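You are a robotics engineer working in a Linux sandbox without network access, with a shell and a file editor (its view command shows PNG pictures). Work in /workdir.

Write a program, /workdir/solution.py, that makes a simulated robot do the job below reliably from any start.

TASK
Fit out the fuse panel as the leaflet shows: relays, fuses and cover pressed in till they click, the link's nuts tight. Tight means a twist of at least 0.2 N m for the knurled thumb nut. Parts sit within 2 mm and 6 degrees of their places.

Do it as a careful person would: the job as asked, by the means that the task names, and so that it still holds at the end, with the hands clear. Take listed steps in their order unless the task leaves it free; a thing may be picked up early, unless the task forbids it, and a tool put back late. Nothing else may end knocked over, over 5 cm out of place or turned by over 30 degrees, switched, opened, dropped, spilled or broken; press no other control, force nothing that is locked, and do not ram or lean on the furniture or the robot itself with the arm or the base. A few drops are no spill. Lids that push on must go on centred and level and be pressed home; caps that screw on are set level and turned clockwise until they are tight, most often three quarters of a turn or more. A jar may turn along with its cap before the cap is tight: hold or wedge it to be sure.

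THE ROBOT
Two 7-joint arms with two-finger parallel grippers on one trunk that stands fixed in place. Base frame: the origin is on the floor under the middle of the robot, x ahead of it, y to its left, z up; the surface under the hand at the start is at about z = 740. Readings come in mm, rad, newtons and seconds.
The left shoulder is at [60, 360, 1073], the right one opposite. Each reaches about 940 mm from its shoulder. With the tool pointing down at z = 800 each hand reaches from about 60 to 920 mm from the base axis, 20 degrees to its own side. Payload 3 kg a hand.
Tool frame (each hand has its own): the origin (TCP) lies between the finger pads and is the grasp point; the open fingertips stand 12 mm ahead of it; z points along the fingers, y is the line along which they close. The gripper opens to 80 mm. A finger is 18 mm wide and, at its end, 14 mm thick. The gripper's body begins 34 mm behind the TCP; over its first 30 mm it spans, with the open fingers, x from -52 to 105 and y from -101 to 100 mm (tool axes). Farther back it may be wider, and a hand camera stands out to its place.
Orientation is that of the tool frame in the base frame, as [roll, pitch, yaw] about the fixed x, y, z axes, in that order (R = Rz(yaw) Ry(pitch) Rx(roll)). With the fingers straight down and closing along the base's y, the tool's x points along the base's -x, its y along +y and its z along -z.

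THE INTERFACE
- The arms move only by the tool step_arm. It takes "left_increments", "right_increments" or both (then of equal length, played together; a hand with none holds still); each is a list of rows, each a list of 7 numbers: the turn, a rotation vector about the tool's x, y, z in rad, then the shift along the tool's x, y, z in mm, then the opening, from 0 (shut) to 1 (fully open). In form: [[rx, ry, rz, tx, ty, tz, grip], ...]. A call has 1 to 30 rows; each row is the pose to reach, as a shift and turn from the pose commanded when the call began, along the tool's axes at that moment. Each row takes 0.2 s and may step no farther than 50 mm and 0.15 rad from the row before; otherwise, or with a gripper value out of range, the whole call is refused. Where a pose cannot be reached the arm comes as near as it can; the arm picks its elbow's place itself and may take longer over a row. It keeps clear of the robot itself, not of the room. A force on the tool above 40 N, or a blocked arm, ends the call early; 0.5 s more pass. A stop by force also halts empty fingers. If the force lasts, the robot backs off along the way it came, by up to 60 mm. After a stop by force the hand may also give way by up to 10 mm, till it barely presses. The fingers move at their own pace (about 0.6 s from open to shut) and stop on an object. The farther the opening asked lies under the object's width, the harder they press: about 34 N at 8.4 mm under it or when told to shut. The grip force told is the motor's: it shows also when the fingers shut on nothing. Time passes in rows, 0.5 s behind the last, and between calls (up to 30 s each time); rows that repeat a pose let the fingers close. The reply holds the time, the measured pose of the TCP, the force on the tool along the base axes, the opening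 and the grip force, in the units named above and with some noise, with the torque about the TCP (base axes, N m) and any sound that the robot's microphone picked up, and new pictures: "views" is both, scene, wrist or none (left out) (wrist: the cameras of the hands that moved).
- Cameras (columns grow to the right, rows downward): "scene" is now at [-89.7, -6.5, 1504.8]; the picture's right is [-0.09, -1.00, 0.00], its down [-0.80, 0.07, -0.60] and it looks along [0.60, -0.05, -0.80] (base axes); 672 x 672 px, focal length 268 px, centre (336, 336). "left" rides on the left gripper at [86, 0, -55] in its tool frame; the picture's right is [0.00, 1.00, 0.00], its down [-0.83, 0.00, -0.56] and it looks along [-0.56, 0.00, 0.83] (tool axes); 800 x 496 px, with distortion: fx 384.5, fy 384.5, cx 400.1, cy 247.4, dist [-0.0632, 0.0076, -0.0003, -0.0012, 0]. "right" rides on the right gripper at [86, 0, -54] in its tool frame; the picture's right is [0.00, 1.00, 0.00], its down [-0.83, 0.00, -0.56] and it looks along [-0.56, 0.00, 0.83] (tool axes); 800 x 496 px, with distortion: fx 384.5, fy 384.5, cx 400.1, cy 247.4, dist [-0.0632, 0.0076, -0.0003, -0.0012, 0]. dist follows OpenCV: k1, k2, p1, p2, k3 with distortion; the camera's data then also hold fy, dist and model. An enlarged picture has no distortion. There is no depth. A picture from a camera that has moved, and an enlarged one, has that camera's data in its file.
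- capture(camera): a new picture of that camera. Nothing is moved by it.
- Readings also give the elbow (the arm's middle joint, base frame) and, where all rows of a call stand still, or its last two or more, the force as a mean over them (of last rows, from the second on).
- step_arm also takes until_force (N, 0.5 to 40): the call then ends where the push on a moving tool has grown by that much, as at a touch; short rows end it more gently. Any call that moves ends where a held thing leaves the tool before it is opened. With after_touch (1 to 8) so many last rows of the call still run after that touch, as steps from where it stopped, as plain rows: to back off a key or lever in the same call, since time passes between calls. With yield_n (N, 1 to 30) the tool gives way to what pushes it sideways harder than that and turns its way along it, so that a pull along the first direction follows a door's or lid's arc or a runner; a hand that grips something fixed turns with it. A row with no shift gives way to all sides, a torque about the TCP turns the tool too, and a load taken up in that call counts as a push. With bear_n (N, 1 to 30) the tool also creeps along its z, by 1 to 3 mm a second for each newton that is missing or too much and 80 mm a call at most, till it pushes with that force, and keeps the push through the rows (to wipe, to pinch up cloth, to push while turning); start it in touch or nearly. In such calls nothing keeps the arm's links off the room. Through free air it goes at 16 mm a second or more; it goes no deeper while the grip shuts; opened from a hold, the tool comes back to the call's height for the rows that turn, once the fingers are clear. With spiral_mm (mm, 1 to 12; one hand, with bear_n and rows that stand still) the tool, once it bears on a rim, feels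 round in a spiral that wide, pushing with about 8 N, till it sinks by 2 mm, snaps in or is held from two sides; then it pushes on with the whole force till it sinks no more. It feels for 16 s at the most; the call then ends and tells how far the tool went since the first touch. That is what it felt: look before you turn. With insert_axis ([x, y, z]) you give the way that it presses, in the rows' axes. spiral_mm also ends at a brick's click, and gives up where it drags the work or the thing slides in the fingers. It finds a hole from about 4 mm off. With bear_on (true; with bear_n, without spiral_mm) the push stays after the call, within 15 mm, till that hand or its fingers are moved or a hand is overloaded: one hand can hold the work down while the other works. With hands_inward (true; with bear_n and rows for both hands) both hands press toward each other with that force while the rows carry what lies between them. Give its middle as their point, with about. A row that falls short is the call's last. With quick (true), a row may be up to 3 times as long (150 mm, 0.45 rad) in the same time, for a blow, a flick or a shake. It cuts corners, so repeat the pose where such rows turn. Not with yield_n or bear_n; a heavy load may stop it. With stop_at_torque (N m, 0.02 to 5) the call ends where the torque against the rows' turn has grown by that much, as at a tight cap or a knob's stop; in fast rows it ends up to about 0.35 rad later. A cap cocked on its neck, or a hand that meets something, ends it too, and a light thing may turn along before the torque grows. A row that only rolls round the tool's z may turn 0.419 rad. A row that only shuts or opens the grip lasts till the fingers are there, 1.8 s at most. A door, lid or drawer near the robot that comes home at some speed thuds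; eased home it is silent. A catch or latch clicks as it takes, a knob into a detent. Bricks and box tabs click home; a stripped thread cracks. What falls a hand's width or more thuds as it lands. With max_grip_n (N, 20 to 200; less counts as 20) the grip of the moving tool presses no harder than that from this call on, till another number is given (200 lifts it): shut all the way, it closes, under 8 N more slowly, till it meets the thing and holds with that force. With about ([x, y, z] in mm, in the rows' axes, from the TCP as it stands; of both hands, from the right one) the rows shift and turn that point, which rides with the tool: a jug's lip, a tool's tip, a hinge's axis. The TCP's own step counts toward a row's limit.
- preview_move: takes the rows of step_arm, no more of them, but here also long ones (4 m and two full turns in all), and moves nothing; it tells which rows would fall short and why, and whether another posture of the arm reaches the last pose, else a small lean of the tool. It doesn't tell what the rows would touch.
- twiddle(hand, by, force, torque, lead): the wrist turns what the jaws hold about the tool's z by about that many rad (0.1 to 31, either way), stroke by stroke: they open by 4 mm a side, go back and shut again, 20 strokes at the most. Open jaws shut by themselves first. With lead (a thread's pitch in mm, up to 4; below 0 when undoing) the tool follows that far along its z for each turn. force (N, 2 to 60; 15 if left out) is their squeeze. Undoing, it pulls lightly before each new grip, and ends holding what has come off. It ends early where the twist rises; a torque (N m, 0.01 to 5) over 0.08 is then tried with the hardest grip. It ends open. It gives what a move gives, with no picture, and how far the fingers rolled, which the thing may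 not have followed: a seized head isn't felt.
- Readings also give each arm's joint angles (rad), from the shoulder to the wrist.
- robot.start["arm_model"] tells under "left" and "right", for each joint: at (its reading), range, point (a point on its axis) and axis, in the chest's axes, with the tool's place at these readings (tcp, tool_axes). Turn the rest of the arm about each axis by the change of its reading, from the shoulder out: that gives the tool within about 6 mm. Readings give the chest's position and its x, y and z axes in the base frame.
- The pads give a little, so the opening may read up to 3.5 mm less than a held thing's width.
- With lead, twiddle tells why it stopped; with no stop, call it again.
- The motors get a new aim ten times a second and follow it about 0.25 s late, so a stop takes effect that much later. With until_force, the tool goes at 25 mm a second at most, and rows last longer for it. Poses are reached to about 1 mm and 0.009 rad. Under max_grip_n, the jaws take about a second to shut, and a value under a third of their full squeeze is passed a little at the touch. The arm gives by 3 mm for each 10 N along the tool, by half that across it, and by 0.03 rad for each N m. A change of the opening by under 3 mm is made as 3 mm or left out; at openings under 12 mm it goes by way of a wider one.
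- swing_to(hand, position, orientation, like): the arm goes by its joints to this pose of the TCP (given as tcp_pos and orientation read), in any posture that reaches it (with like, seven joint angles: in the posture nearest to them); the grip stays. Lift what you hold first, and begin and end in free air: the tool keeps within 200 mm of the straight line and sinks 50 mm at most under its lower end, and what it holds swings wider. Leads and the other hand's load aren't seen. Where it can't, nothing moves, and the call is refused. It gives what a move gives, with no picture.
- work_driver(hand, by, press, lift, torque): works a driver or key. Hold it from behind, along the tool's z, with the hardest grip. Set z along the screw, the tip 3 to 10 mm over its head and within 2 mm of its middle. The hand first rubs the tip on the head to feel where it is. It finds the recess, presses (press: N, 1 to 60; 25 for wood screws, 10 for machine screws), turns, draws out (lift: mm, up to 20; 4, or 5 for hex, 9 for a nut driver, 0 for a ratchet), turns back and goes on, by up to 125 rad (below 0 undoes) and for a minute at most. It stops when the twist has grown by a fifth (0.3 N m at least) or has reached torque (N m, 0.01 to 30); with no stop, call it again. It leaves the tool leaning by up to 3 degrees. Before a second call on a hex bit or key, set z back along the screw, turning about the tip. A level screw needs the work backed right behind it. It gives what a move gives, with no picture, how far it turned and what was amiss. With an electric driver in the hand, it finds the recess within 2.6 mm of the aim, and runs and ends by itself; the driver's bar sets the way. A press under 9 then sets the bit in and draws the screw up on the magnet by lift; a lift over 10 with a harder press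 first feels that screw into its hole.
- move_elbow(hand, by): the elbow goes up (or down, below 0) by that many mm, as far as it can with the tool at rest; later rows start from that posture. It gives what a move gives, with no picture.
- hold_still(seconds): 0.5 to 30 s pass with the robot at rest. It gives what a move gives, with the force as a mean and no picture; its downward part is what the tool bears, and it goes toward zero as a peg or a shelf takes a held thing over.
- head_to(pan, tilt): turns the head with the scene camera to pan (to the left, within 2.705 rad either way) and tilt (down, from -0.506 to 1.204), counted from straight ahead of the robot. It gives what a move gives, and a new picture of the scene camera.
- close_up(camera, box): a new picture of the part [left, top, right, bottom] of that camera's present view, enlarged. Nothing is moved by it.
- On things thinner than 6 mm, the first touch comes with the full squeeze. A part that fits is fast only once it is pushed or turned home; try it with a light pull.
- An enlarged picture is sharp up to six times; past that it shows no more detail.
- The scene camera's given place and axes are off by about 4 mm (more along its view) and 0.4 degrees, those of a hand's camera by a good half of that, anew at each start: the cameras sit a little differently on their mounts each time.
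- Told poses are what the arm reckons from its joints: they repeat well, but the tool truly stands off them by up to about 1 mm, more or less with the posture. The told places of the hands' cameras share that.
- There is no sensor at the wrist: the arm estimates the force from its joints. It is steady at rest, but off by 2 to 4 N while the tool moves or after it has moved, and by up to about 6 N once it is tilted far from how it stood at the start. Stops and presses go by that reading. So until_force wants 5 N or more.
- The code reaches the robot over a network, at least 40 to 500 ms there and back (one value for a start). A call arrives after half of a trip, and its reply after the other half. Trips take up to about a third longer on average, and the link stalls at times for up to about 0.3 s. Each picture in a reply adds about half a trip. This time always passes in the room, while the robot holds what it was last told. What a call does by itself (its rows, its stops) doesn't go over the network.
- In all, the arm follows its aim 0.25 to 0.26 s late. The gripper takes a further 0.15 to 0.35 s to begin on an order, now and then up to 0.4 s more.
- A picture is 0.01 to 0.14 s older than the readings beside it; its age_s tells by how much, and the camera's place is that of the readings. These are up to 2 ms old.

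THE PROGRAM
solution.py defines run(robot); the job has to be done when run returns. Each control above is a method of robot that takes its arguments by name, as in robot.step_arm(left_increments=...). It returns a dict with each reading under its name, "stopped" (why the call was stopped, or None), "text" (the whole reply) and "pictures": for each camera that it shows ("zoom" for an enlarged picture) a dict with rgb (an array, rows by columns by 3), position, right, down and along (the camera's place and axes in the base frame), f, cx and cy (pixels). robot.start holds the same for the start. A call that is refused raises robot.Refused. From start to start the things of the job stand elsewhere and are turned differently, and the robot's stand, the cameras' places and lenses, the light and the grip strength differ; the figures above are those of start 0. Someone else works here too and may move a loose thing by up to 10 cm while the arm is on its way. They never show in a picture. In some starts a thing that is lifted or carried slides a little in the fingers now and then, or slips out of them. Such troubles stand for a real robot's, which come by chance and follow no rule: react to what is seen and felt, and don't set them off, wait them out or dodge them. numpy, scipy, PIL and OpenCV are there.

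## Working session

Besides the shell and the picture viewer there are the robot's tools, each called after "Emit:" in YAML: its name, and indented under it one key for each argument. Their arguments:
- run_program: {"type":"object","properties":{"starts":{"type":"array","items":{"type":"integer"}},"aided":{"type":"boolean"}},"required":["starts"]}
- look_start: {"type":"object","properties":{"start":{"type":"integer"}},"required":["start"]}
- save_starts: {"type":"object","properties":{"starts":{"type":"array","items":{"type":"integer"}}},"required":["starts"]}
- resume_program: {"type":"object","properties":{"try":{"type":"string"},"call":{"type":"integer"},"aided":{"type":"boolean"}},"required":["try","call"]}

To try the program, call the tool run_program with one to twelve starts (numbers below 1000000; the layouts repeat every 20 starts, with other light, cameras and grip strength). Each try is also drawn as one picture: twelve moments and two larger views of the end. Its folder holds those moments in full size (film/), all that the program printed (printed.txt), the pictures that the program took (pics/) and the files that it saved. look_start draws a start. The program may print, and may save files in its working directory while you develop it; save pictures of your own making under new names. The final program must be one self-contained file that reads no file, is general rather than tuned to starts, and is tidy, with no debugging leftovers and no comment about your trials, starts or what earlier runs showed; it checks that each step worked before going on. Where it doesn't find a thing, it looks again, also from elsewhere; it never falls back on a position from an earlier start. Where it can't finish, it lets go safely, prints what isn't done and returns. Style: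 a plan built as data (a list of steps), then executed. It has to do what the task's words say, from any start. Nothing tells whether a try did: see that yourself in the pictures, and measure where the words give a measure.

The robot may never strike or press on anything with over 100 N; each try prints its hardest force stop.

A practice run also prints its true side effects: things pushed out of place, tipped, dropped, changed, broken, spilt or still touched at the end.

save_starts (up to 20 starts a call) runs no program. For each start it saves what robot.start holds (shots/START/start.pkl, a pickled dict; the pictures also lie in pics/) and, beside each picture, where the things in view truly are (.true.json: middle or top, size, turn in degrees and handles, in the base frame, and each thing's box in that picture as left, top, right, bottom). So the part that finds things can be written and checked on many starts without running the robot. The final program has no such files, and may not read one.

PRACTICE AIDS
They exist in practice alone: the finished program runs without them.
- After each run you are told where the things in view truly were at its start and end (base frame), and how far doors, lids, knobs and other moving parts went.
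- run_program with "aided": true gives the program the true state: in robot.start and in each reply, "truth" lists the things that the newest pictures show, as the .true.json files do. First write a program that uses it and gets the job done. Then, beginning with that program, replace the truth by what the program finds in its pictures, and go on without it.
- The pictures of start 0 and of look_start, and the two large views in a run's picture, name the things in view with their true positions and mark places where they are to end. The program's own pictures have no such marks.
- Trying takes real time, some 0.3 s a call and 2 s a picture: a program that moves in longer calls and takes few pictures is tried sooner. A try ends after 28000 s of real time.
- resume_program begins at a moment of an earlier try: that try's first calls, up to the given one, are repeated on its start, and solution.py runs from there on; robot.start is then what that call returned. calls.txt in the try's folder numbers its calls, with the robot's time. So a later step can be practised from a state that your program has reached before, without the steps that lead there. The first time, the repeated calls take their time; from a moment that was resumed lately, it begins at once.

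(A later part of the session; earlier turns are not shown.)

```bash
cd /workdir && cat src/g_look.py src/d_chain.py; cat t9.py t11.py t8.py
```

```text
# ---------------------------------------------------------------- looking

ZONES = {1: ((-235, 240), (60, 440)), -1: ((-235, 240), (-440, -60))}  # where the rack's and the board's parts lie
SLIGHTLY = (3, 3, 1.5, 0.004, 0.004, 0.015)
PLAIN_TO_SEE = 25  # so much of a thing's edges has to be in view for its absence to tell


def tiles(frame, xs, ys):
    return apply(frame, [(x, y, 12) for x in xs for y in ys])


def nearer_arm(cell, point):
    return min(cell.arms, key=lambda arm: length(point[:2] - arm.chain.shoulder[:2]))


def look_round(arm, centres, radius, distance, count):
    """Pictures of these points from several sides."""
    arm.other.park()
    tools, joints, cost, sides = arm.viewpoints(np.mean(centres, axis=0), distance)
    alike, pictures = np.zeros(len(cost)), []
    while len(pictures) < count * len(centres):
        k = np.argmin(cost + 4 * alike + 0.15 * length(joints - arm.joints) + 0.3 * DICE.random(len(cost)))
        if cost[k] >= BARRED:
            raise NoWay(f'the {arm.name} arm finds no place to look from')
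        cost[k] = 2 * BARRED
        with suppress(NoWay):
            arm.travel(tools[k], joints[k])
            pictures += [arm.camera.picture_of(centre, radius) for centre in centres]
            alike = np.maximum(alike, ramp(sides @ sides[k], 0.7, 1))
    if arm.camera.lens.balance is None:
        arm.camera.lens.learn_cast(pictures)
    return pictures


def survey(cell):
    """Find the panel, the leaflet, the rack, the board and the parts; if that fails, look again with the head turned."""
    for pan in (None, -0.35, 0.1, -0.15):
        try:
            if pan is not None:
                cell.scene.last_told = told_pose(cell.call('head_to', pan=pan, tilt=0.9)['pictures']['scene'])
            return survey_once(cell)
        except Setback as setback:
            print(f'Looking the bench over: {setback}')
    raise Setback('the workplace is not made out')


def survey_once(cell):
    for arm in cell.arms:
        arm.camera.calibrate()
    cell.panel = cell.rack = cell.board = cell.leaflet = None
    cell.scene.lens = Lens()
    overview = cell.scene.picture_of(np.array([650, -100, BENCH_HEIGHT]), 400)
    cell.scene.lens.learn_cast([overview])
    cell.spot_panel([overview])
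    middle = look_round(cell.right, tiles(cell.bench, [40], [0]), 150, 260, 2)
    cell.find_panel(middle)
    cell.scene.lens.error = inverse(overview.told) @ shift(*(cell.panel - cell.bench)[:2, 3]) @ overview.pose
    cell.bench = cell.panel
    cell.find_leaflet([overview, cell.scene.picture_of(apply(cell.bench, (190, -40, 60)), 280)] + middle)
    for side in (-1, 1):
        survey_zone(cell, side, middle)


def survey_zone(cell, side, more=()):
    """Look the rack (side 1) or the board (side -1) over, with the loose parts round it."""
    arm = cell.left if side > 0 else cell.right
    pictures = look_round(arm, tiles(cell.bench, (-85, 75), (170 * side, 320 * side)), 115, 280, 3)
    wanted = [part for part in cell.parts if part.kind.side == side and part.seat is None and not cell.holder(part)]
    for part in wanted:
        part.lose(None)
    if side > 0:
        cell.rack = cell.find_board(RACK, side, pictures)
    else:
        cell.board = cell.find_board(BOARD, side, pictures)
    cell.pick_out(wanted, pictures + list(more), ZONES[side])


def leads(cell, part, thorough):
    """Places at which to look for a missing part, the likeliest first."""
    if part.last_seen is not None:
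        yield part.last_seen
    if part.tint:
        for arm in cell.arms:
            arm.park()
        pictures = [cell.scene.picture_of(centre, 215) for centre in tiles(cell.bench, [0], (-290, 0, 290))]
        views = patches(pictures, part.colour, cell.accounted_for(), outlined=part.colour in ('black', 'grey'))
        for score, spot in places(views, SPOT, cell.bench, WORK_AREA, (6, 20), count=3, rim=30):
            if score > 0.15:
                yield spot[:3, 3]
    if thorough:
        spots = tiles(cell.bench, (-130, 70), part.kind.side * np.array([130, 320, -50, -260]))
        yield from spots if part.last_seen is None else sorted(spots, key=lambda spot: length(spot - part.last_seen))


def look_for(cell, part, thorough):
    """Search the bench for a part whose place is not known."""
    part.sought = True
    for spot in leads(cell, part, thorough):
        x, y, _ = apply(inverse(cell.bench), spot)
        area = [(max(low, middle - 150), min(high, middle + 150)) for middle, (low, high) in zip((x, y), WORK_AREA)]
        with suppress(NoWay):
            pictures = look_round(nearer_arm(cell, spot), tiles(cell.bench, [x], [y]), 120, 220, 3)
            refresh(cell, pictures, apply(cell.bench, (x, y, 0)), 150)
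            if not cell.moved:
                cell.pick_out(cell.lost(), pictures, area)
        relocate(cell)
        if part.pose is not None:
            return


def is_gone(seen, support=0.3):
    return seen.amount > PLAIN_TO_SEE and seen.support < support


def refresh(cell, pictures, centre, reach):
    """Bring the places of the things round a point up to date."""
    for name, shape in (('panel', PANEL), ('rack', RACK), ('board', BOARD)):
        p = getattr(cell, name)
        if shape.solid.at(p).distance(centre) < reach:
            guesses = [p @ shift(x, y) for x, y in ((0, 0), (5, 0), (-5, 0), (0, 5), (0, -5))]
            seen = fit(shape, guesses, pictures, cell.parts_in_view(), freedom=SLIGHTLY)[0]
            if seen.support > 0.4:
                setattr(cell, name, levelled(seen.pose))
            elif is_gone(seen, 0.2) and seen.amount > 3 * PLAIN_TO_SEE:
                cell.moved.add(shape)
    cell.set_panel(cell.panel)
    for part in cell.placed():
        if part.seat is None and length(part.pose[:3, 3] - centre) < reach + part.kind.shape.size:
            seen = fit(part.kind.shape, [part.pose] + shaken(part.pose, 2, 6), pictures, cell.screens(but=part),
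                       part.tint, freedom=(5, 5, 5, 0.2, 0.2, 0.2))[0]
            if seen.support > 0.45 and seen.amount > PLAIN_TO_SEE:
                part.pose = seen.pose
            elif is_gone(seen, 0.33):
                part.lose(part.pose[:3, 3])


def inspect(arm, part):
    """Take a close look at a part that is about to be picked up, and at its surroundings."""
    cell, kind, centre = arm.cell, part.kind, part.pose[:3, 3]
    pictures = look_round(arm, [centre], kind.shape.size + 45, 170 + kind.shape.size / 2, 2)
    refresh(cell, pictures, centre, 60)
    if cell.moved or part.pose is None:
        raise Setback(f'the {part} or its surroundings have been moved')
    screens = cell.screens(but=part)
    seen = fit(kind.shape, part.pose, pictures, screens, part.tint, windows=COARSE[2:])[0]
    if part.tint:
        other = fit(kind.shape, part.pose @ kind.lookalikes, pictures, screens, part.tint, windows=COARSE[2:])[0]
        if max(seen.support, other.support) < 0.62:
            other = recognise(kind, part.tint, part.pose[:3, 3], pictures, screens, cell.ground())
        if other.evidence > 1.1 * seen.evidence + 2:
            seen, part.pose = other, other.pose
    if is_gone(seen, 0.38):
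        part.lose(centre)
        raise Setback(f'the {part} no longer lies as it did')


def relocate(cell):
    """Find again whichever of panel, rack and board has been moved."""
    for shape, side in ((PANEL, 0), (RACK, 1), (BOARD, -1)):
        if shape in cell.moved:
            cell.moved.remove(shape)
            if side:
                survey_zone(cell, side)
            else:
                cell.find_panel(look_round(cell.right, [cell.panel[:3, 3]], 200, 300, 2))


def likeliest(fits, expected):
    """The fit that is best borne out, allowing for how far each is from what was expected."""
    return max(fits, key=lambda one: one.support - np.minimum(apart(one.pose, expected), (6, 0.2)) @ (0.008, 0.8))


def slid_to(part, expected, tool, pictures):
    """The fit of a part that lies flat between the pads, along which it may have slid."""
    shape = part.kind.shape
    flat = dict(colour=part.tint, freedom=(8, 0.2, 8, 0.01, 0.4, 0.01), axes=tool[:3, :3], slop=0.01)
    slides = [shift(x, 0, z) @ turn(a * Y) for x in (0, -4, 4) for z in (0, -4, 4, 8) for a in (0, -0.2, 0.2)]
    rough = fit(shape, tool @ slides @ inverse(tool) @ expected, pictures, windows=COARSE[1:], **flat)
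    line_of_sight = unit(expected[:3, 3] - pictures[0].pose[:3, 3])
    guesses = [shift(*(depth * line_of_sight)) @ p for p in [expected] + [one.pose for one in distinct(rough, 3)]
               for depth in (0, -1.3, 1.3, -2.6, 2.6)]
    return likeliest(fit(shape, guesses, pictures, windows=FINE[2:], **flat), expected)


def examine_load(arm):
    """Measure how the load sits in the fingers."""
    part, shape = arm.load, arm.load.kind.shape
    pictures = [arm.camera.picture_of_part(shape, arm.load_pose())]
    tool = arm.camera.tool_in(pictures[0])
    square = arm.handle is not None and abs(arm.gap + 1 - arm.handle.width) < 2.5
    seen = slid_to(part, tool @ inverse(arm.handle.squared(arm.grip)), tool, pictures) if square else None
    if not square or seen.support < 0.42:
        fits = fit(shape, shaken(arm.load_pose(), 4, 150), pictures, colour=part.tint, windows=(6, 5) + COARSE)
        seen = fit(shape, [p for one in distinct(fits, 4) for p in [one.pose] + shaken(one.pose, 2, 10)], pictures,
                   colour=part.tint)[0]
        arm.handle = None
        if seen.support < 0.42:
            return
    before, arm.grip = arm.grip, inverse(seen.pose) @ tool
    if part.kind is NUT_KIND:
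        arm.grip = turn(heading(before @ inverse(arm.grip)) * Z) @ arm.grip
    arm.handle = arm.handle or next((one for one in part.kind.handles if one.holds(arm.grip, arm.gap)), None)
# ---------------------------------------------------------------- the arms' geometry

HAND_BODY = Boxes.spanning(
    [(-20, 20), (-104, 103), (-112, -34)],
    [(-52, -28), (-32, 32), (-83, -45)],
    [(-45, 45), (-45, 45), (-170, -110)],
    [(15, 72), (-72, 72), (-152, -110)],
    [(30, 82), (-7, 7), (-98, -70)],
) + Boxes(shift(93, 0, -66) @ turn(-0.594 * Y), (13.5, 14, 13.5))
FINGERTIP = 12.0


@lru_cache
def finger(stroke=0.0):
    """A pad and its slanting shank, in a frame on the pad's face; wider by the stroke that they make."""
    shank = Boxes(shift(0, 14.5 + stroke / 2, -19) @ turn(0.46 * X), (10.5, 6.5 + stroke / 2, 16))
    return Boxes.spanning([(-8.8, 8.8), (0, 14.6 + stroke), (-5.5, FINGERTIP)]) + shank


def fingers(opening, stroke=0.0):
    one = finger(stroke).at(shift(y=opening / 2))
    return one + one.at(HALF_TURN)


@lru_cache
def hand_boxes(opening, stroke=0.0):
    return fingers(opening, stroke) + HAND_BODY


class Chain:
    """One arm's kinematics, and balls that enclose its links."""

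    def __init__(self, model, chest):
        self.zero = np.array(model['at'])
        self.low, self.high = np.array(model['range']).T
        self.points = apply(chest, model['point'])
        self.axes = unit(np.array(model['axis']) @ chest[:3, :3].T)
        self.tool = chest @ pose(np.array(model['tool_axes']).T, model['tcp'])
        shoulder, _, upper, elbow, wrist, _, flange = self.points
        a = self.axes * np.sign(self.axes[0, 2])
        back = -a[4] * np.sign(a[4] @ (wrist - elbow))
        up = -self.tool[:3, 2]
        balls = [(1, (shoulder + upper) / 2, 70), (2, upper, 62), (2, elbow + 55 * a[3], 62),
                 (3, elbow - 55 * a[3], 62), (3, wrist + 325 * back, 62), (4, wrist + 260 * back, 62),
                 (4, wrist + 200 * back + 20 * a[5], 62), (4, wrist + 140 * back + 70 * a[5], 42),
                 (4, wrist + 70 * back + 85 * a[5], 42), (4, wrist + 78 * a[5], 58), (4, wrist + 25 * a[5], 58),
                 (5, wrist - 5 * a[5], 54), (5, self.tool[:3, 3] + 240 * up, 54), (5, self.tool[:3, 3] + 190 * up, 54)]
        self.ball_link, self.ball_centre, self.ball_radius = map(np.array, zip(*balls))
        self.shoulder, self.wrist = shoulder, apply(inverse(self.tool), wrist)
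        stretched = np.where(np.arange(7) == 3, 0.62, self.zero)
        self.span = length(apply(self.links(stretched)[0, 4], wrist) - shoulder)

    def spare_reach(self, tools):
        """By how much the arm is longer than these tool poses need."""
        shoulder = apply(inverse(tools), self.shoulder[None])[..., 0, :]
        return self.span - np.hypot(length(shoulder[..., :2]) - length(self.wrist[:2]), shoulder[..., 2] - self.wrist[2])

    def links(self, q):
        """How each link has moved from the model's posture: (n, 7, 4, 4)."""
        q = np.atleast_2d(q)
        r = Rotation.from_rotvec(((q - self.zero)[..., None] * self.axes).reshape(-1, 3))
        r = r.as_matrix().reshape(len(q), 7, 3, 3)
        out = pose(r, self.points - (r @ self.points[..., None])[..., 0])
        for k in range(1, 7):
            out[:, k] = out[:, k - 1] @ out[:, k]
        return out

    def tools(self, q):
        return self.links(q)[:, 6] @ self.tool

    def balls(self, q):
        moved = self.links(q)[:, self.ball_link]
        return (moved[..., :3, :3] @ self.ball_centre[..., None])[..., 0] + moved[..., :3, 3]

    def slack(self, q):
        """How far a posture is from the joints' limits and from the stretched arm."""
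        return np.minimum(np.minimum(q - self.low, self.high - q).min(-1), q[..., 3] - 0.5)

    def solve(self, targets, seeds, swivel=None, rounds=30):
        """Postures near the seeds that reach the targets, and which of them do.

        With swivel, the elbow leans that far to the left of the upright plane through the arm.
        """
        q = np.array(seeds, float)
        for _ in range(rounds):
            links = self.links(q)
            tool = links[:, 6] @ self.tool
            axes = (links[..., :3, :3] @ self.axes[..., None])[..., 0]
            points = (links[..., :3, :3] @ self.points[..., None])[..., 0] + links[..., :3, 3]
            error = np.c_[(targets[:, :3, 3] - tool[:, :3, 3]) / 300, rotation_vector(targets @ inverse(tool))]
            rates = np.concatenate([np.cross(axes, tool[:, None, :3, 3] - points) / 300, axes], axis=2)
            miss = np.linalg.norm(error, axis=1)
            if miss.max() < 2e-4:
                break
            if swivel is not None:
                line = unit(points[:, 4] - points[:, 0])
                left = unit(np.cross(Z, line))
                normal = left * np.cos(swivel)[:, None] - np.cross(line, left) * np.sin(swivel)[:, None]
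                upper = np.cross(axes[:, 3], normal)
                error = np.c_[error, 0.4 * (upper * line).sum(1)]
                about = (axes * line[:, None]).sum(2) * (np.arange(7) < 3)
                rates = np.concatenate([rates, 0.4 * about[..., None]], axis=2)
            damping = (1e-4 + 0.05 * miss ** 2)[:, None, None] * np.eye(error.shape[1])
            step = (rates @ np.linalg.solve(np.swapaxes(rates, 1, 2) @ rates + damping, error[..., None]))[..., 0]
            q += step * np.minimum(1, 0.5 / (np.abs(step).max(1, keepdims=True) + 1e-9))
            q[:, 3] = np.maximum(q[:, 3], 0.5)
        middle = (self.low + self.high) / 2
        return (q - middle + PI) % (2 * PI) - PI + middle, miss < 3e-3

    def postures(self, targets, swivels=(0.0, 0.35, -0.35, 0.75, -0.75)):
        """For each target, one posture for each swivel: (targets, swivels, 7), and which are usable."""
        targets = np.repeat(np.reshape(targets, (-1, 4, 4)), len(swivels), axis=0)
        out = targets[:, :3, 3] - 200 * targets[:, :3, 2] - self.points[0]
        seeds = np.tile([0.0, 0.4, 0.0, 1.8, 0.0, 1.1, 0.0], (len(targets), 1))
        seeds[:, 0] = np.arctan2(out[:, 1], out[:, 0]) * np.sign(self.axes[0, 2])
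        links = self.links(seeds)
        axis = links[:, 6, :3, :3] @ self.axes[6]
        have, want = (links[:, 6] @ self.tool)[:, :3, 1], targets[:, :3, 1]
        seeds[:, 6] = np.arctan2((np.cross(have, want) * axis).sum(1), (have * want).sum(1))
        q, reached = self.solve(targets, seeds, np.tile(swivels, len(targets) // len(swivels)))
        usable = reached & (self.slack(q) > 0.1)
        return q.reshape(-1, len(swivels), 7), usable.reshape(-1, len(swivels))


exec(open('sv.py').read())
import resource
def go(k,only=None):
    c=full_world(k);t=time.process_time();out=[]
    for i,(part,seat) in enumerate(zip(c.parts,SEATS)):
        if part.pose is None: out.append('lost');continue
        if only is None or i in only:
          e=Errand(c,part.kind,seat);g=best_grasp(e,[part])
          if g is None: out.append(f'NONE({i}:{part})')
          else:
            s=GraspSearch(e,g.arm,part,g.handle);gr,_=s.poses(g.genes[None]);on=e.onward(g.arm,g.handle,gr)[0];di=e.fitting(g.arm,g.handle,gr).min()
            o,w=s.room(g.tool[None],np.array([g.opening]))
            out.append(f"{i}:{g.arm.name[0]}{part.kind.handles.index(g.handle)}{'D' if di==on else 'H' if on<DETOUR_COST else 'x' if on<LONG_DETOUR_COST else 'XX'}{on:.1f}+{g.cost-on:.1f}"+(f"[gap{o[0]:.1f}/{w[0]:.1f} a{g.handle.contact(inverse(part.pose)@g.tool):.0f} t{tilt_of(g.tool):.1f} l{length(g.genes[5:7]):.2f}]" if g.cost-on>3 else ''))
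        part.seat=seat;c.set_panel(c.panel)
    print(k,*out,f'{time.process_time()-t:.0f}s',resource.getrusage(0).ru_maxrss//1024,'MB');sys.stdout.flush()
if sys.argv[1]=='p':
    import cProfile,pstats
    cProfile.run('go(8)','/tmp/prof9');pstats.Stats('/tmp/prof9').sort_stats('cumtime').print_stats(30)
else:
    for k in map(int,sys.argv[1:]): go(k)
exec(open('sv.py').read())
for a in sys.argv[1:]:
    k,i=map(int,a.split(':'));c=full_world(k);part=c.parts[i]
    for p,s in zip(c.parts[:i],SEATS): p.seat=s
    c.set_panel(c.panel);t=time.process_time()
    S=slides(c,part);p0=part.pose;out=[]
    for st in S[:3]:
        part.pose=st[-1]@p0;g=best_grasp(Errand(c,part.kind,SEATS[i]),[part])
        out.append(f"{(part.pose-p0)[:2,3].round(0)} {heading(st[-1]):.2f} -> {g and round(g.cost,1)}")
    print(a,*out,f'{time.process_time()-t:.0f}s');sys.stdout.flush()
exec(open('sv.py').read())
import resource
OFF={'fuse':6.35,'relay':5.5,'thumb nut':6,'battery link':1.5,'cover':0}
def fake(k):
    d=survey(k)
    c=Cell.__new__(Cell);c.parts=all_parts();c.moved=set()
    c.bench=c.panel=c.rack=c.board=c.leaflet=None
    return d,c
def go(k,save=True):
    d,c=fake(k);t=time.process_time()
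    c.spot_panel(d['scene0']);c.find_panel(d['mid'])
    p=d['scene0'][0];p.lens.error=inverse(p.told)@shift(*(c.panel-c.bench)[:2,3])@p.told
    c.bench=c.panel
    c.find_leaflet(d['scene0']+d['scene'][:1]+d['mid']) if 0 else None
    c.leaflet=world(k).leaflet
    c.board=c.find_board(BOARD,-1,d['right'])
    c.pick_out(c.parts[9:],d['right']+d['mid'],ZONES[-1]);del d['right']
    c.rack=c.find_board(RACK,1,d['left'])
    c.pick_out(c.parts[:9],d['left']+d['mid'],ZONES[1])
    print(k,end=': ')
    for part in c.parts:
        if part.pose is None: print('MISSING',part,end=' ');continue
        T=[x for x in true_of(d,part.kind.name) if part.kind not in(FUSE_KIND,RELAY_KIND) or part.colour in x['name']]
        T=[x for x in T if 'board' not in x['name'] and 'panel' not in x['name']]
        if not T: print('?',end=' ');continue
        cen=apply(part.pose,(0,0,-OFF[part.kind.name]));x=min(T,key=lambda x:np.linalg.norm(cen-x['centre']));e=np.linalg.norm(cen-x['centre']+Z*1.3)
        print(f'{e:.1f}'+('!'+str(part) if e>2.5 else ''),end=' ')
    print(f'{time.process_time()-t:.0f}s',resource.getrusage(0).ru_maxrss//1024,'MB')
    if save: pickle.dump(dict(bench=c.bench,panel=c.panel,rack=c.rack,board=c.board,leaflet=c.leaflet,parts=[p.pose for p in c.parts]),open(f'v/world{k}.pkl','wb'))
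    sys.stdout.flush()
if sys.argv[1]=='p':
    import cProfile,pstats
    cProfile.run('go(8,False)','/tmp/prof');pstats.Stats('/tmp/prof').sort_stats('tottime').print_stats(16)
else:
    for k in map(int,sys.argv[1:]): go(k,False)
```

```bash
cd /workdir && cat ev.py lg.sh sv.py; python3 ev.py 019 | cut -c1-1500
```

```text
import sys,re,glob,numpy as np
# compact event list per run
for pre in sys.argv[1:]:
  for d in sorted(glob.glob(f'runs/{pre}*'),key=lambda x:int(x.split('start')[1])):
    out=[];L=open(d+'/log.txt').read().split('\n');last=''
    for l in L:
        t=l.split()
        if len(t)<3 or not t[0].isdigit(): continue
        if t[2]=='>':
            last=t[3]
            if t[3]=='work_on': cur=f"|{t[4][:3]}{t[5][0].upper()}@{t[0]}"; out.append(cur) if not out or out[-1][0]!='|' else out.__setitem__(-1,cur)
            elif t[3] in('hand_over','put_down','drag','look_for','return_to'): out.append({'hand_over':'H','put_down':'PUT','drag':'DRAG','look_for':'LOOK','return_to':'RET'}[t[3]])
            elif t[3]=='pick_up': out.append('p')
        elif t[2]=='=' and last=='height_over_seat' and re.match(r'(-?[\d.]+(e-\d+)?|None)$',t[3]) and t[4].startswith('sup'): out.append('h'+(t[3] if t[3]=='None' else f'{float(t[3]):.1f}')+'/'+t[4][4:7]);last=''
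        elif t[2]=='=' and t[3].startswith('[') and 'yaw' in l: last='height_over_seat' if hs else last
        elif t[2]=='!!': out.append(f'!{t[0]}')
        elif t[2]=='.' and 'stopped' in l and 'TOUCH' not in l and 'torque asked' not in l: out.append(f"STOP{t[0]}" if 'left the tool' not in l else f"SLIP{t[0]}")
        elif t[2]=='REFUSED': out.append('ref')
        if t[2]=='>' and t[3]!='measure_panel': hs=t[3]=='height_over_seat'
    print(d[5:],' '.join(out))
#!/bin/bash
awk -v a=$2 -v b=$3 '$1>=a && $1<=b' /workdir/runs/$1/log.txt | grep -v "\. swing_to [a-z]* {}.*gap [0-9.]*$" | grep -v "  > \(examine\|measure\|sight\|close_in\|best\|insp\)" | grep -v "${4:-zzzz}" | awk '{$2="";$1=$1};1' | sed "s/step_arm //;s/'until_force'/uf/;s/'bear_n'/bear/;s/{} //;s/\[ /[/g" | cut -c1-200
# dev: load sources and survey data
import glob,cv2;cv2.setNumThreads(1)
exec(''.join(open(f).read() for f in sorted(glob.glob('/workdir/src/*.py'))))
exec(open('/workdir/dbg.py').read())
def survey(k):
    f=[x for x in sorted(glob.glob(f'/workdir/runs/01[56]_start{k}/survey.pkl'))][-1]
    d=pickle.load(open(f,'rb'))
    L={n:Lens() for n in('left','right','scene')}
    for n in('left','right'):
        d['fingers',n]['pictures']=[unplain(p,L[n]) for p in d['fingers',n]['pictures']]
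    for key,n in(('scene0','scene'),('scene','scene'),('left','left'),('right','right'),('mid','right')):
        d[key]=[unplain(p,L[n]) for p in d[key]]
    d['lens']=L
    return d
import os
_s=survey
def survey(k):
    d=_s(k);f=f'/workdir/v/lens{k}.pkl'
    if not os.path.exists(f):
        pickle.dump({n:seat_error(d['fingers',n]['pictures'],d['fingers',n]['mount'],d['fingers',n]['gap'])[1] for n in('left','right')},open(f,'wb'))
    for n,e in pickle.load(open(f,'rb')).items(): d['lens'][n].error=e
    return d
def true_of(d,name): return [t for t in d['truth'] if name in t['name']]
_s2=survey
def survey(k):
    d=_s2(k)
    d['lens']['left'].learn_cast(d['left']);d['lens']['right'].learn_cast(d['right']);d['lens']['scene'].learn_cast(d['scene'])
    return d
def all_parts():
    return [Part(RELAY_KIND,x) for x in('black','blue','grey')]+[Part(FUSE_KIND,x) for x in('green','yellow','red','yellow','orange','green')]+[Part(LINK_KIND,'red'),Part(NUT_KIND,'black'),Part(NUT_KIND,'black'),Part(COVER_KIND,'clear')]
def world(k):
    c=Cell.__new__(Cell);c.parts=all_parts();W=pickle.load(open(f'/workdir/v/world{k}.pkl','rb'))
    for n in('bench','panel','rack','board','leaflet'): setattr(c,n,W[n])
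    for p,q in zip(c.parts,W['parts']): p.pose=q
    return c
class FakeRobot:
    class Refused(Exception): pass
    def __init__(s,k): s.start=pickle.load(open(f'/workdir/shots/{k}/start.pkl','rb'))
def full_world(k):
    w=world(k);c=Cell(FakeRobot(k),w.parts)
    for n in('bench','panel','rack','board','leaflet'): setattr(c,n,getattr(w,n))
    for a in c.arms:
        a.joints=a.postures([a.parking])[0][0];a.tool=a.parking
    return c
SEATS=[shift(x,y,33.5) for x,y in RELAY_PLACES]+[shift(x,y,32.2) for x,y in FUSE_PLACES]+[shift(0,-88,29)]+[shift(x,y,41) for x,y in STUD_PLACES]+[shift(-28,36,33.5)]
019_start0 |blaR@43 p H STOP80 h0.0/.72 |bluR@87 p H h1.3/.84 |greR@129 p H h2.2/.81 RET h0.6/.85 |greF@185 p H h0.3/.85 |yelF@228 p H h0.1/.85 |redF@269 p h0.1/.86 |oraF@298 p h0.0/.85 |yelF@327 DRAG LOOK p H h-0.1/.68 |greF@384 p PUT p H h0.2/.64 |redB@447 p h0.4/.79 |blaT@474 p h5.4/.59 RET h-0.8/.70 |blaT@513 p h-0.8/.70 |cleC@543 p h2.8/.72 RET h-1.1/.71 |cleC@586 !587
019_start3 |blaR@43 p H h-0.5/.77 |bluR@84 p H h0.3/.83 |greR@134 p PUT p H h0.7/.72 |greF@197 p H STOP234 h-0.3/.77 |yelF@240 p H h0.1/.67 |redF@283 p STOP309 h0.5/.86 |yelF@316 p H ref h-0.1/.80 |oraF@359 p h0.2/.86 |greF@389 p H h-0.1/.82 |redB@430 p h0.8/.77 |blaT@457 p PUT p h-0.7/.64 |blaT@504 p PUT LOOK p H ref h-0.9/.62 |cleC@572 p h-1.9/.68 |cleC@601 !602
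019_start12 |blaR@43 p H !58 H h0.4/.74 |bluR@91 p H h2.0/.88 RET h0.3/.87 |greR@148 p PUT ref LOOK p H h0.9/.76 |greF@220 p H h-0.1/.85 |redF@260 p h-0.0/.86 |yelF@289 DRAG LOOK p H h-0.1/.55 |oraF@349 p H !366 PUT p H h0.1/.62 |greF@414 p H STOP452 h0.2/.83 |yelF@458 DRAG LOOK p H h0.0/.52 |redB@517 p h-0.1/.76 |blaT@544 p h-0.4/.70 |blaT@572 p H PUT ref p h-0.5/.69 |cleC@635 p h0.8/.67 |cleC@662 !663
019_start15 |bluR@43 p H ref ref h1.1/.88 |blaR@95 DRAG LOOK DRAG !117 DRAG !121 DRAG !125 DRAG !129 DRAG !133 |greR@133 DRAG LOOK DRAG !154 DRAG !158 DRAG !162 DRAG !166 p PUT p H h0.3/.79 |blaR@226 p PUT p H h6.6/.68 RET !286 RET !286 RET !286 !286 LOOK
```

```bash
cd /workdir && ./lg.sh 019_start15 95 135 | sed 's/stops so far.*//' | head -60; ./lg.sh 019_start15 270 290 | sed 's/stops so far.*//'; grep -h "stopped" runs/019_start0/log.txt | grep -v TOUCH | head -3
```

```text
95  = 1.1319163204656206 sup0.88/47
95  > work_on grey relay at (48, -12) on the panel
95  = None
95  > work_on black relay at (48, 84) on the panel
95  = None
95  > drag black relay
100  = [884.4 81.9 750.6] sup0.77/196 terr[-0.9 0.4 -1.4]
101  . left [816.4 41.8 896.1] F [-0.8 2.3 -1.2] gap 0.0
103  . left {uf: 5} [886. 82.4 779. ] F [-0.4 2.3 6.4] gap 0.0
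103  aimerr [0.3 0.4 4. ] 0.003
104  . left {bear: 6} [886. 82.4 779. ] F [-0.4 2.4 6.5] gap 0.0
105  . left {bear: 6} [886.1 77.4 778.9] F [0.6 1.8 3.4] gap 0.0 left hand out of reach, approached as far as the arm can: row 2 (row 2: the arm is stretched; short by 1.0 mm and 0.0 rad)
106  . left {bear: 1} [885.9 77.2 779. ] F [0.7 1.8 2.3] gap 0.0
107  . left [885.2 77.5 822.9] F [-1. -1. 0.6] gap 0.0
107  aimerr [-0.7 0.3 -1.1] 0.000
107  = to [896.2 35.7 750.6]
107  > look_for black relay
113  = (array([884.5, 76.7, 750.7]), [-1.0, -0.0, -0.0]) terr[-0.9 0.2 -1.2]
113  = None
113  > drag black relay
117  = [884.6 76.5 750.6] sup0.77/196 terr[-0.8 -0. -1.4]
117  !! black relay at (48, 84) on the panel: there is no way to slide the black relay
117  = None
117  > drag black relay
121  = [884.5 76.3 750.8] sup0.78/196 terr[-0.9 -0.2 -1.2]
121  !! black relay at (48, 84) on the panel: there is no way to slide the black relay
121  = None
121  > drag black relay
125  = [884.6 76.5 750.4] sup0.81/193 terr[-0.8 0. -1.6]
125  !! black relay at (48, 84) on the panel: there is no way to slide the black relay
125  = None
125  > drag black relay
129  = [884.5 76.5 750.7] sup0.78/196 terr[-0.9 0. -1.3]
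129  !! black relay at (48, 84) on the panel: there is no way to slide the black relay
129  = None
129  > drag black relay
133  = [884.5 76.3 750.8] sup0.80/194 terr[-0.8 -0.2 -1.3]
133  !! black relay at (48, 84) on the panel: there is no way to slide the black relay
133  > work_on blue relay at (48, 36) on the panel
133  > work_on grey relay at (48, -12) on the panel
133  = None
133  > drag grey relay
272  = h0 in tool[-5.5 0.1 15.8] up[0.49, -0.0, -0.87] gap27.3 lag0.8 sup0.50/51 terr[1.5 -0.4 0.1]
273  = [781.4 -90.2 738.7] yaw-0.02 sup0.76/143
274  . right {uf: 7.0} [826.2 -6.3 810.2] F [-1.3 0.2 0.7] gap 27.3
274  aimerr [-0.1 -0.2 0.5] 0.003
275  = h0 in tool[-5.3 0.1 15.7] up[0.49, 0.0, -0.87] gap27.3 lag1.1 sup0.59/52 terr[1.4 0.7 0.4]
276  = [781.1 -90.3 739. ] yaw-0.01 sup0.81/131
277  . right {uf: 7.0} [826.4 -6.5 806.4] F [-1.2 -0.2 1.4] gap 27.3
277  aimerr [0.4 -0.4 -0.4] 0.004
278  . right {uf: 7.0} [826.8 -5.4 797.9] F [0.7 -0.6 1.1] gap 27.3 stopped in row 6 (right hand): TOUCH
279  . right {bear: 16} [827. -5.7 793.3] F [-1.8 -2.8 15.5] gap 27.3
279  > press right
280  . right {bear: 23} [826.2 -5.5 792.8] F [-1.7 -0.7 21.6] gap 27.3
281  . right {bear: 30} [825.2 -5.8 789.5] F [3.5 2.3 28.4] gap 27.3 heard: snap
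282  . right {bear: 1} [825.5 -5.8 789.5] F [0.1 3.1 1.3] gap 27.3
282  = click True F[0.1 3.1 1.3] z34.2
282  = fast True
283  . right [826.4 -7.3 790.5] F [-0.2 -0.3 0.7] gap 35.3
284  . right [803.2 -7. 828.7] F [-1.3 -0.7 0.3] gap 35.3
284  aimerr [0.3 -0.8 0.3] 0.001
284  > height_over_seat right black relay
285  = [781.5 -90.3 739. ] yaw0.04 sup0.74/205
286  = 6.635328645708 sup0.68/48
286  > return_to black relay
286  !! black relay at (48, 84) on the panel: neither hand gets there
286  > return_to black relay
286  !! black relay at (48, 84) on the panel: neither hand gets there
286  > return_to black relay
286  !! black relay at (48, 84) on the panel: neither hand gets there
286  !! black relay at (48, 84) on the panel: the part does not go home
286  > look_for black relay
  80   168        . step_arm right {'bear_n': 30.0} [677.7  -6.3 787.6] F [ 1.9 -0.6  3.2] gap 23.0 heard: snap stops so far: 1, the hardest at 40 N stopped in row 2 (right hand): the force on the tool passed its limit at 40 N (the readings are from after the stop); the commanded pose is now the measured one
 509  1052      . twiddle right {} [ 657.9 -178.3  792. ] F [-1.1 -1.6  2. ] gap 39.2 stops so far: 1, the hardest at 40 N fingers rolled: 4.328 strokes: 5 stopped: the twist at the wrist rose to the torque asked for
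 539  1266        . twiddle right {} [ 593.3 -175.8  787.5] F [-1.8 -0.9  0.9] gap 38.5 stops so far: 1, the hardest at 40 N fingers rolled: 1.117 strokes: 4 stopped: the twist at the wrist rose to the torque asked for
```

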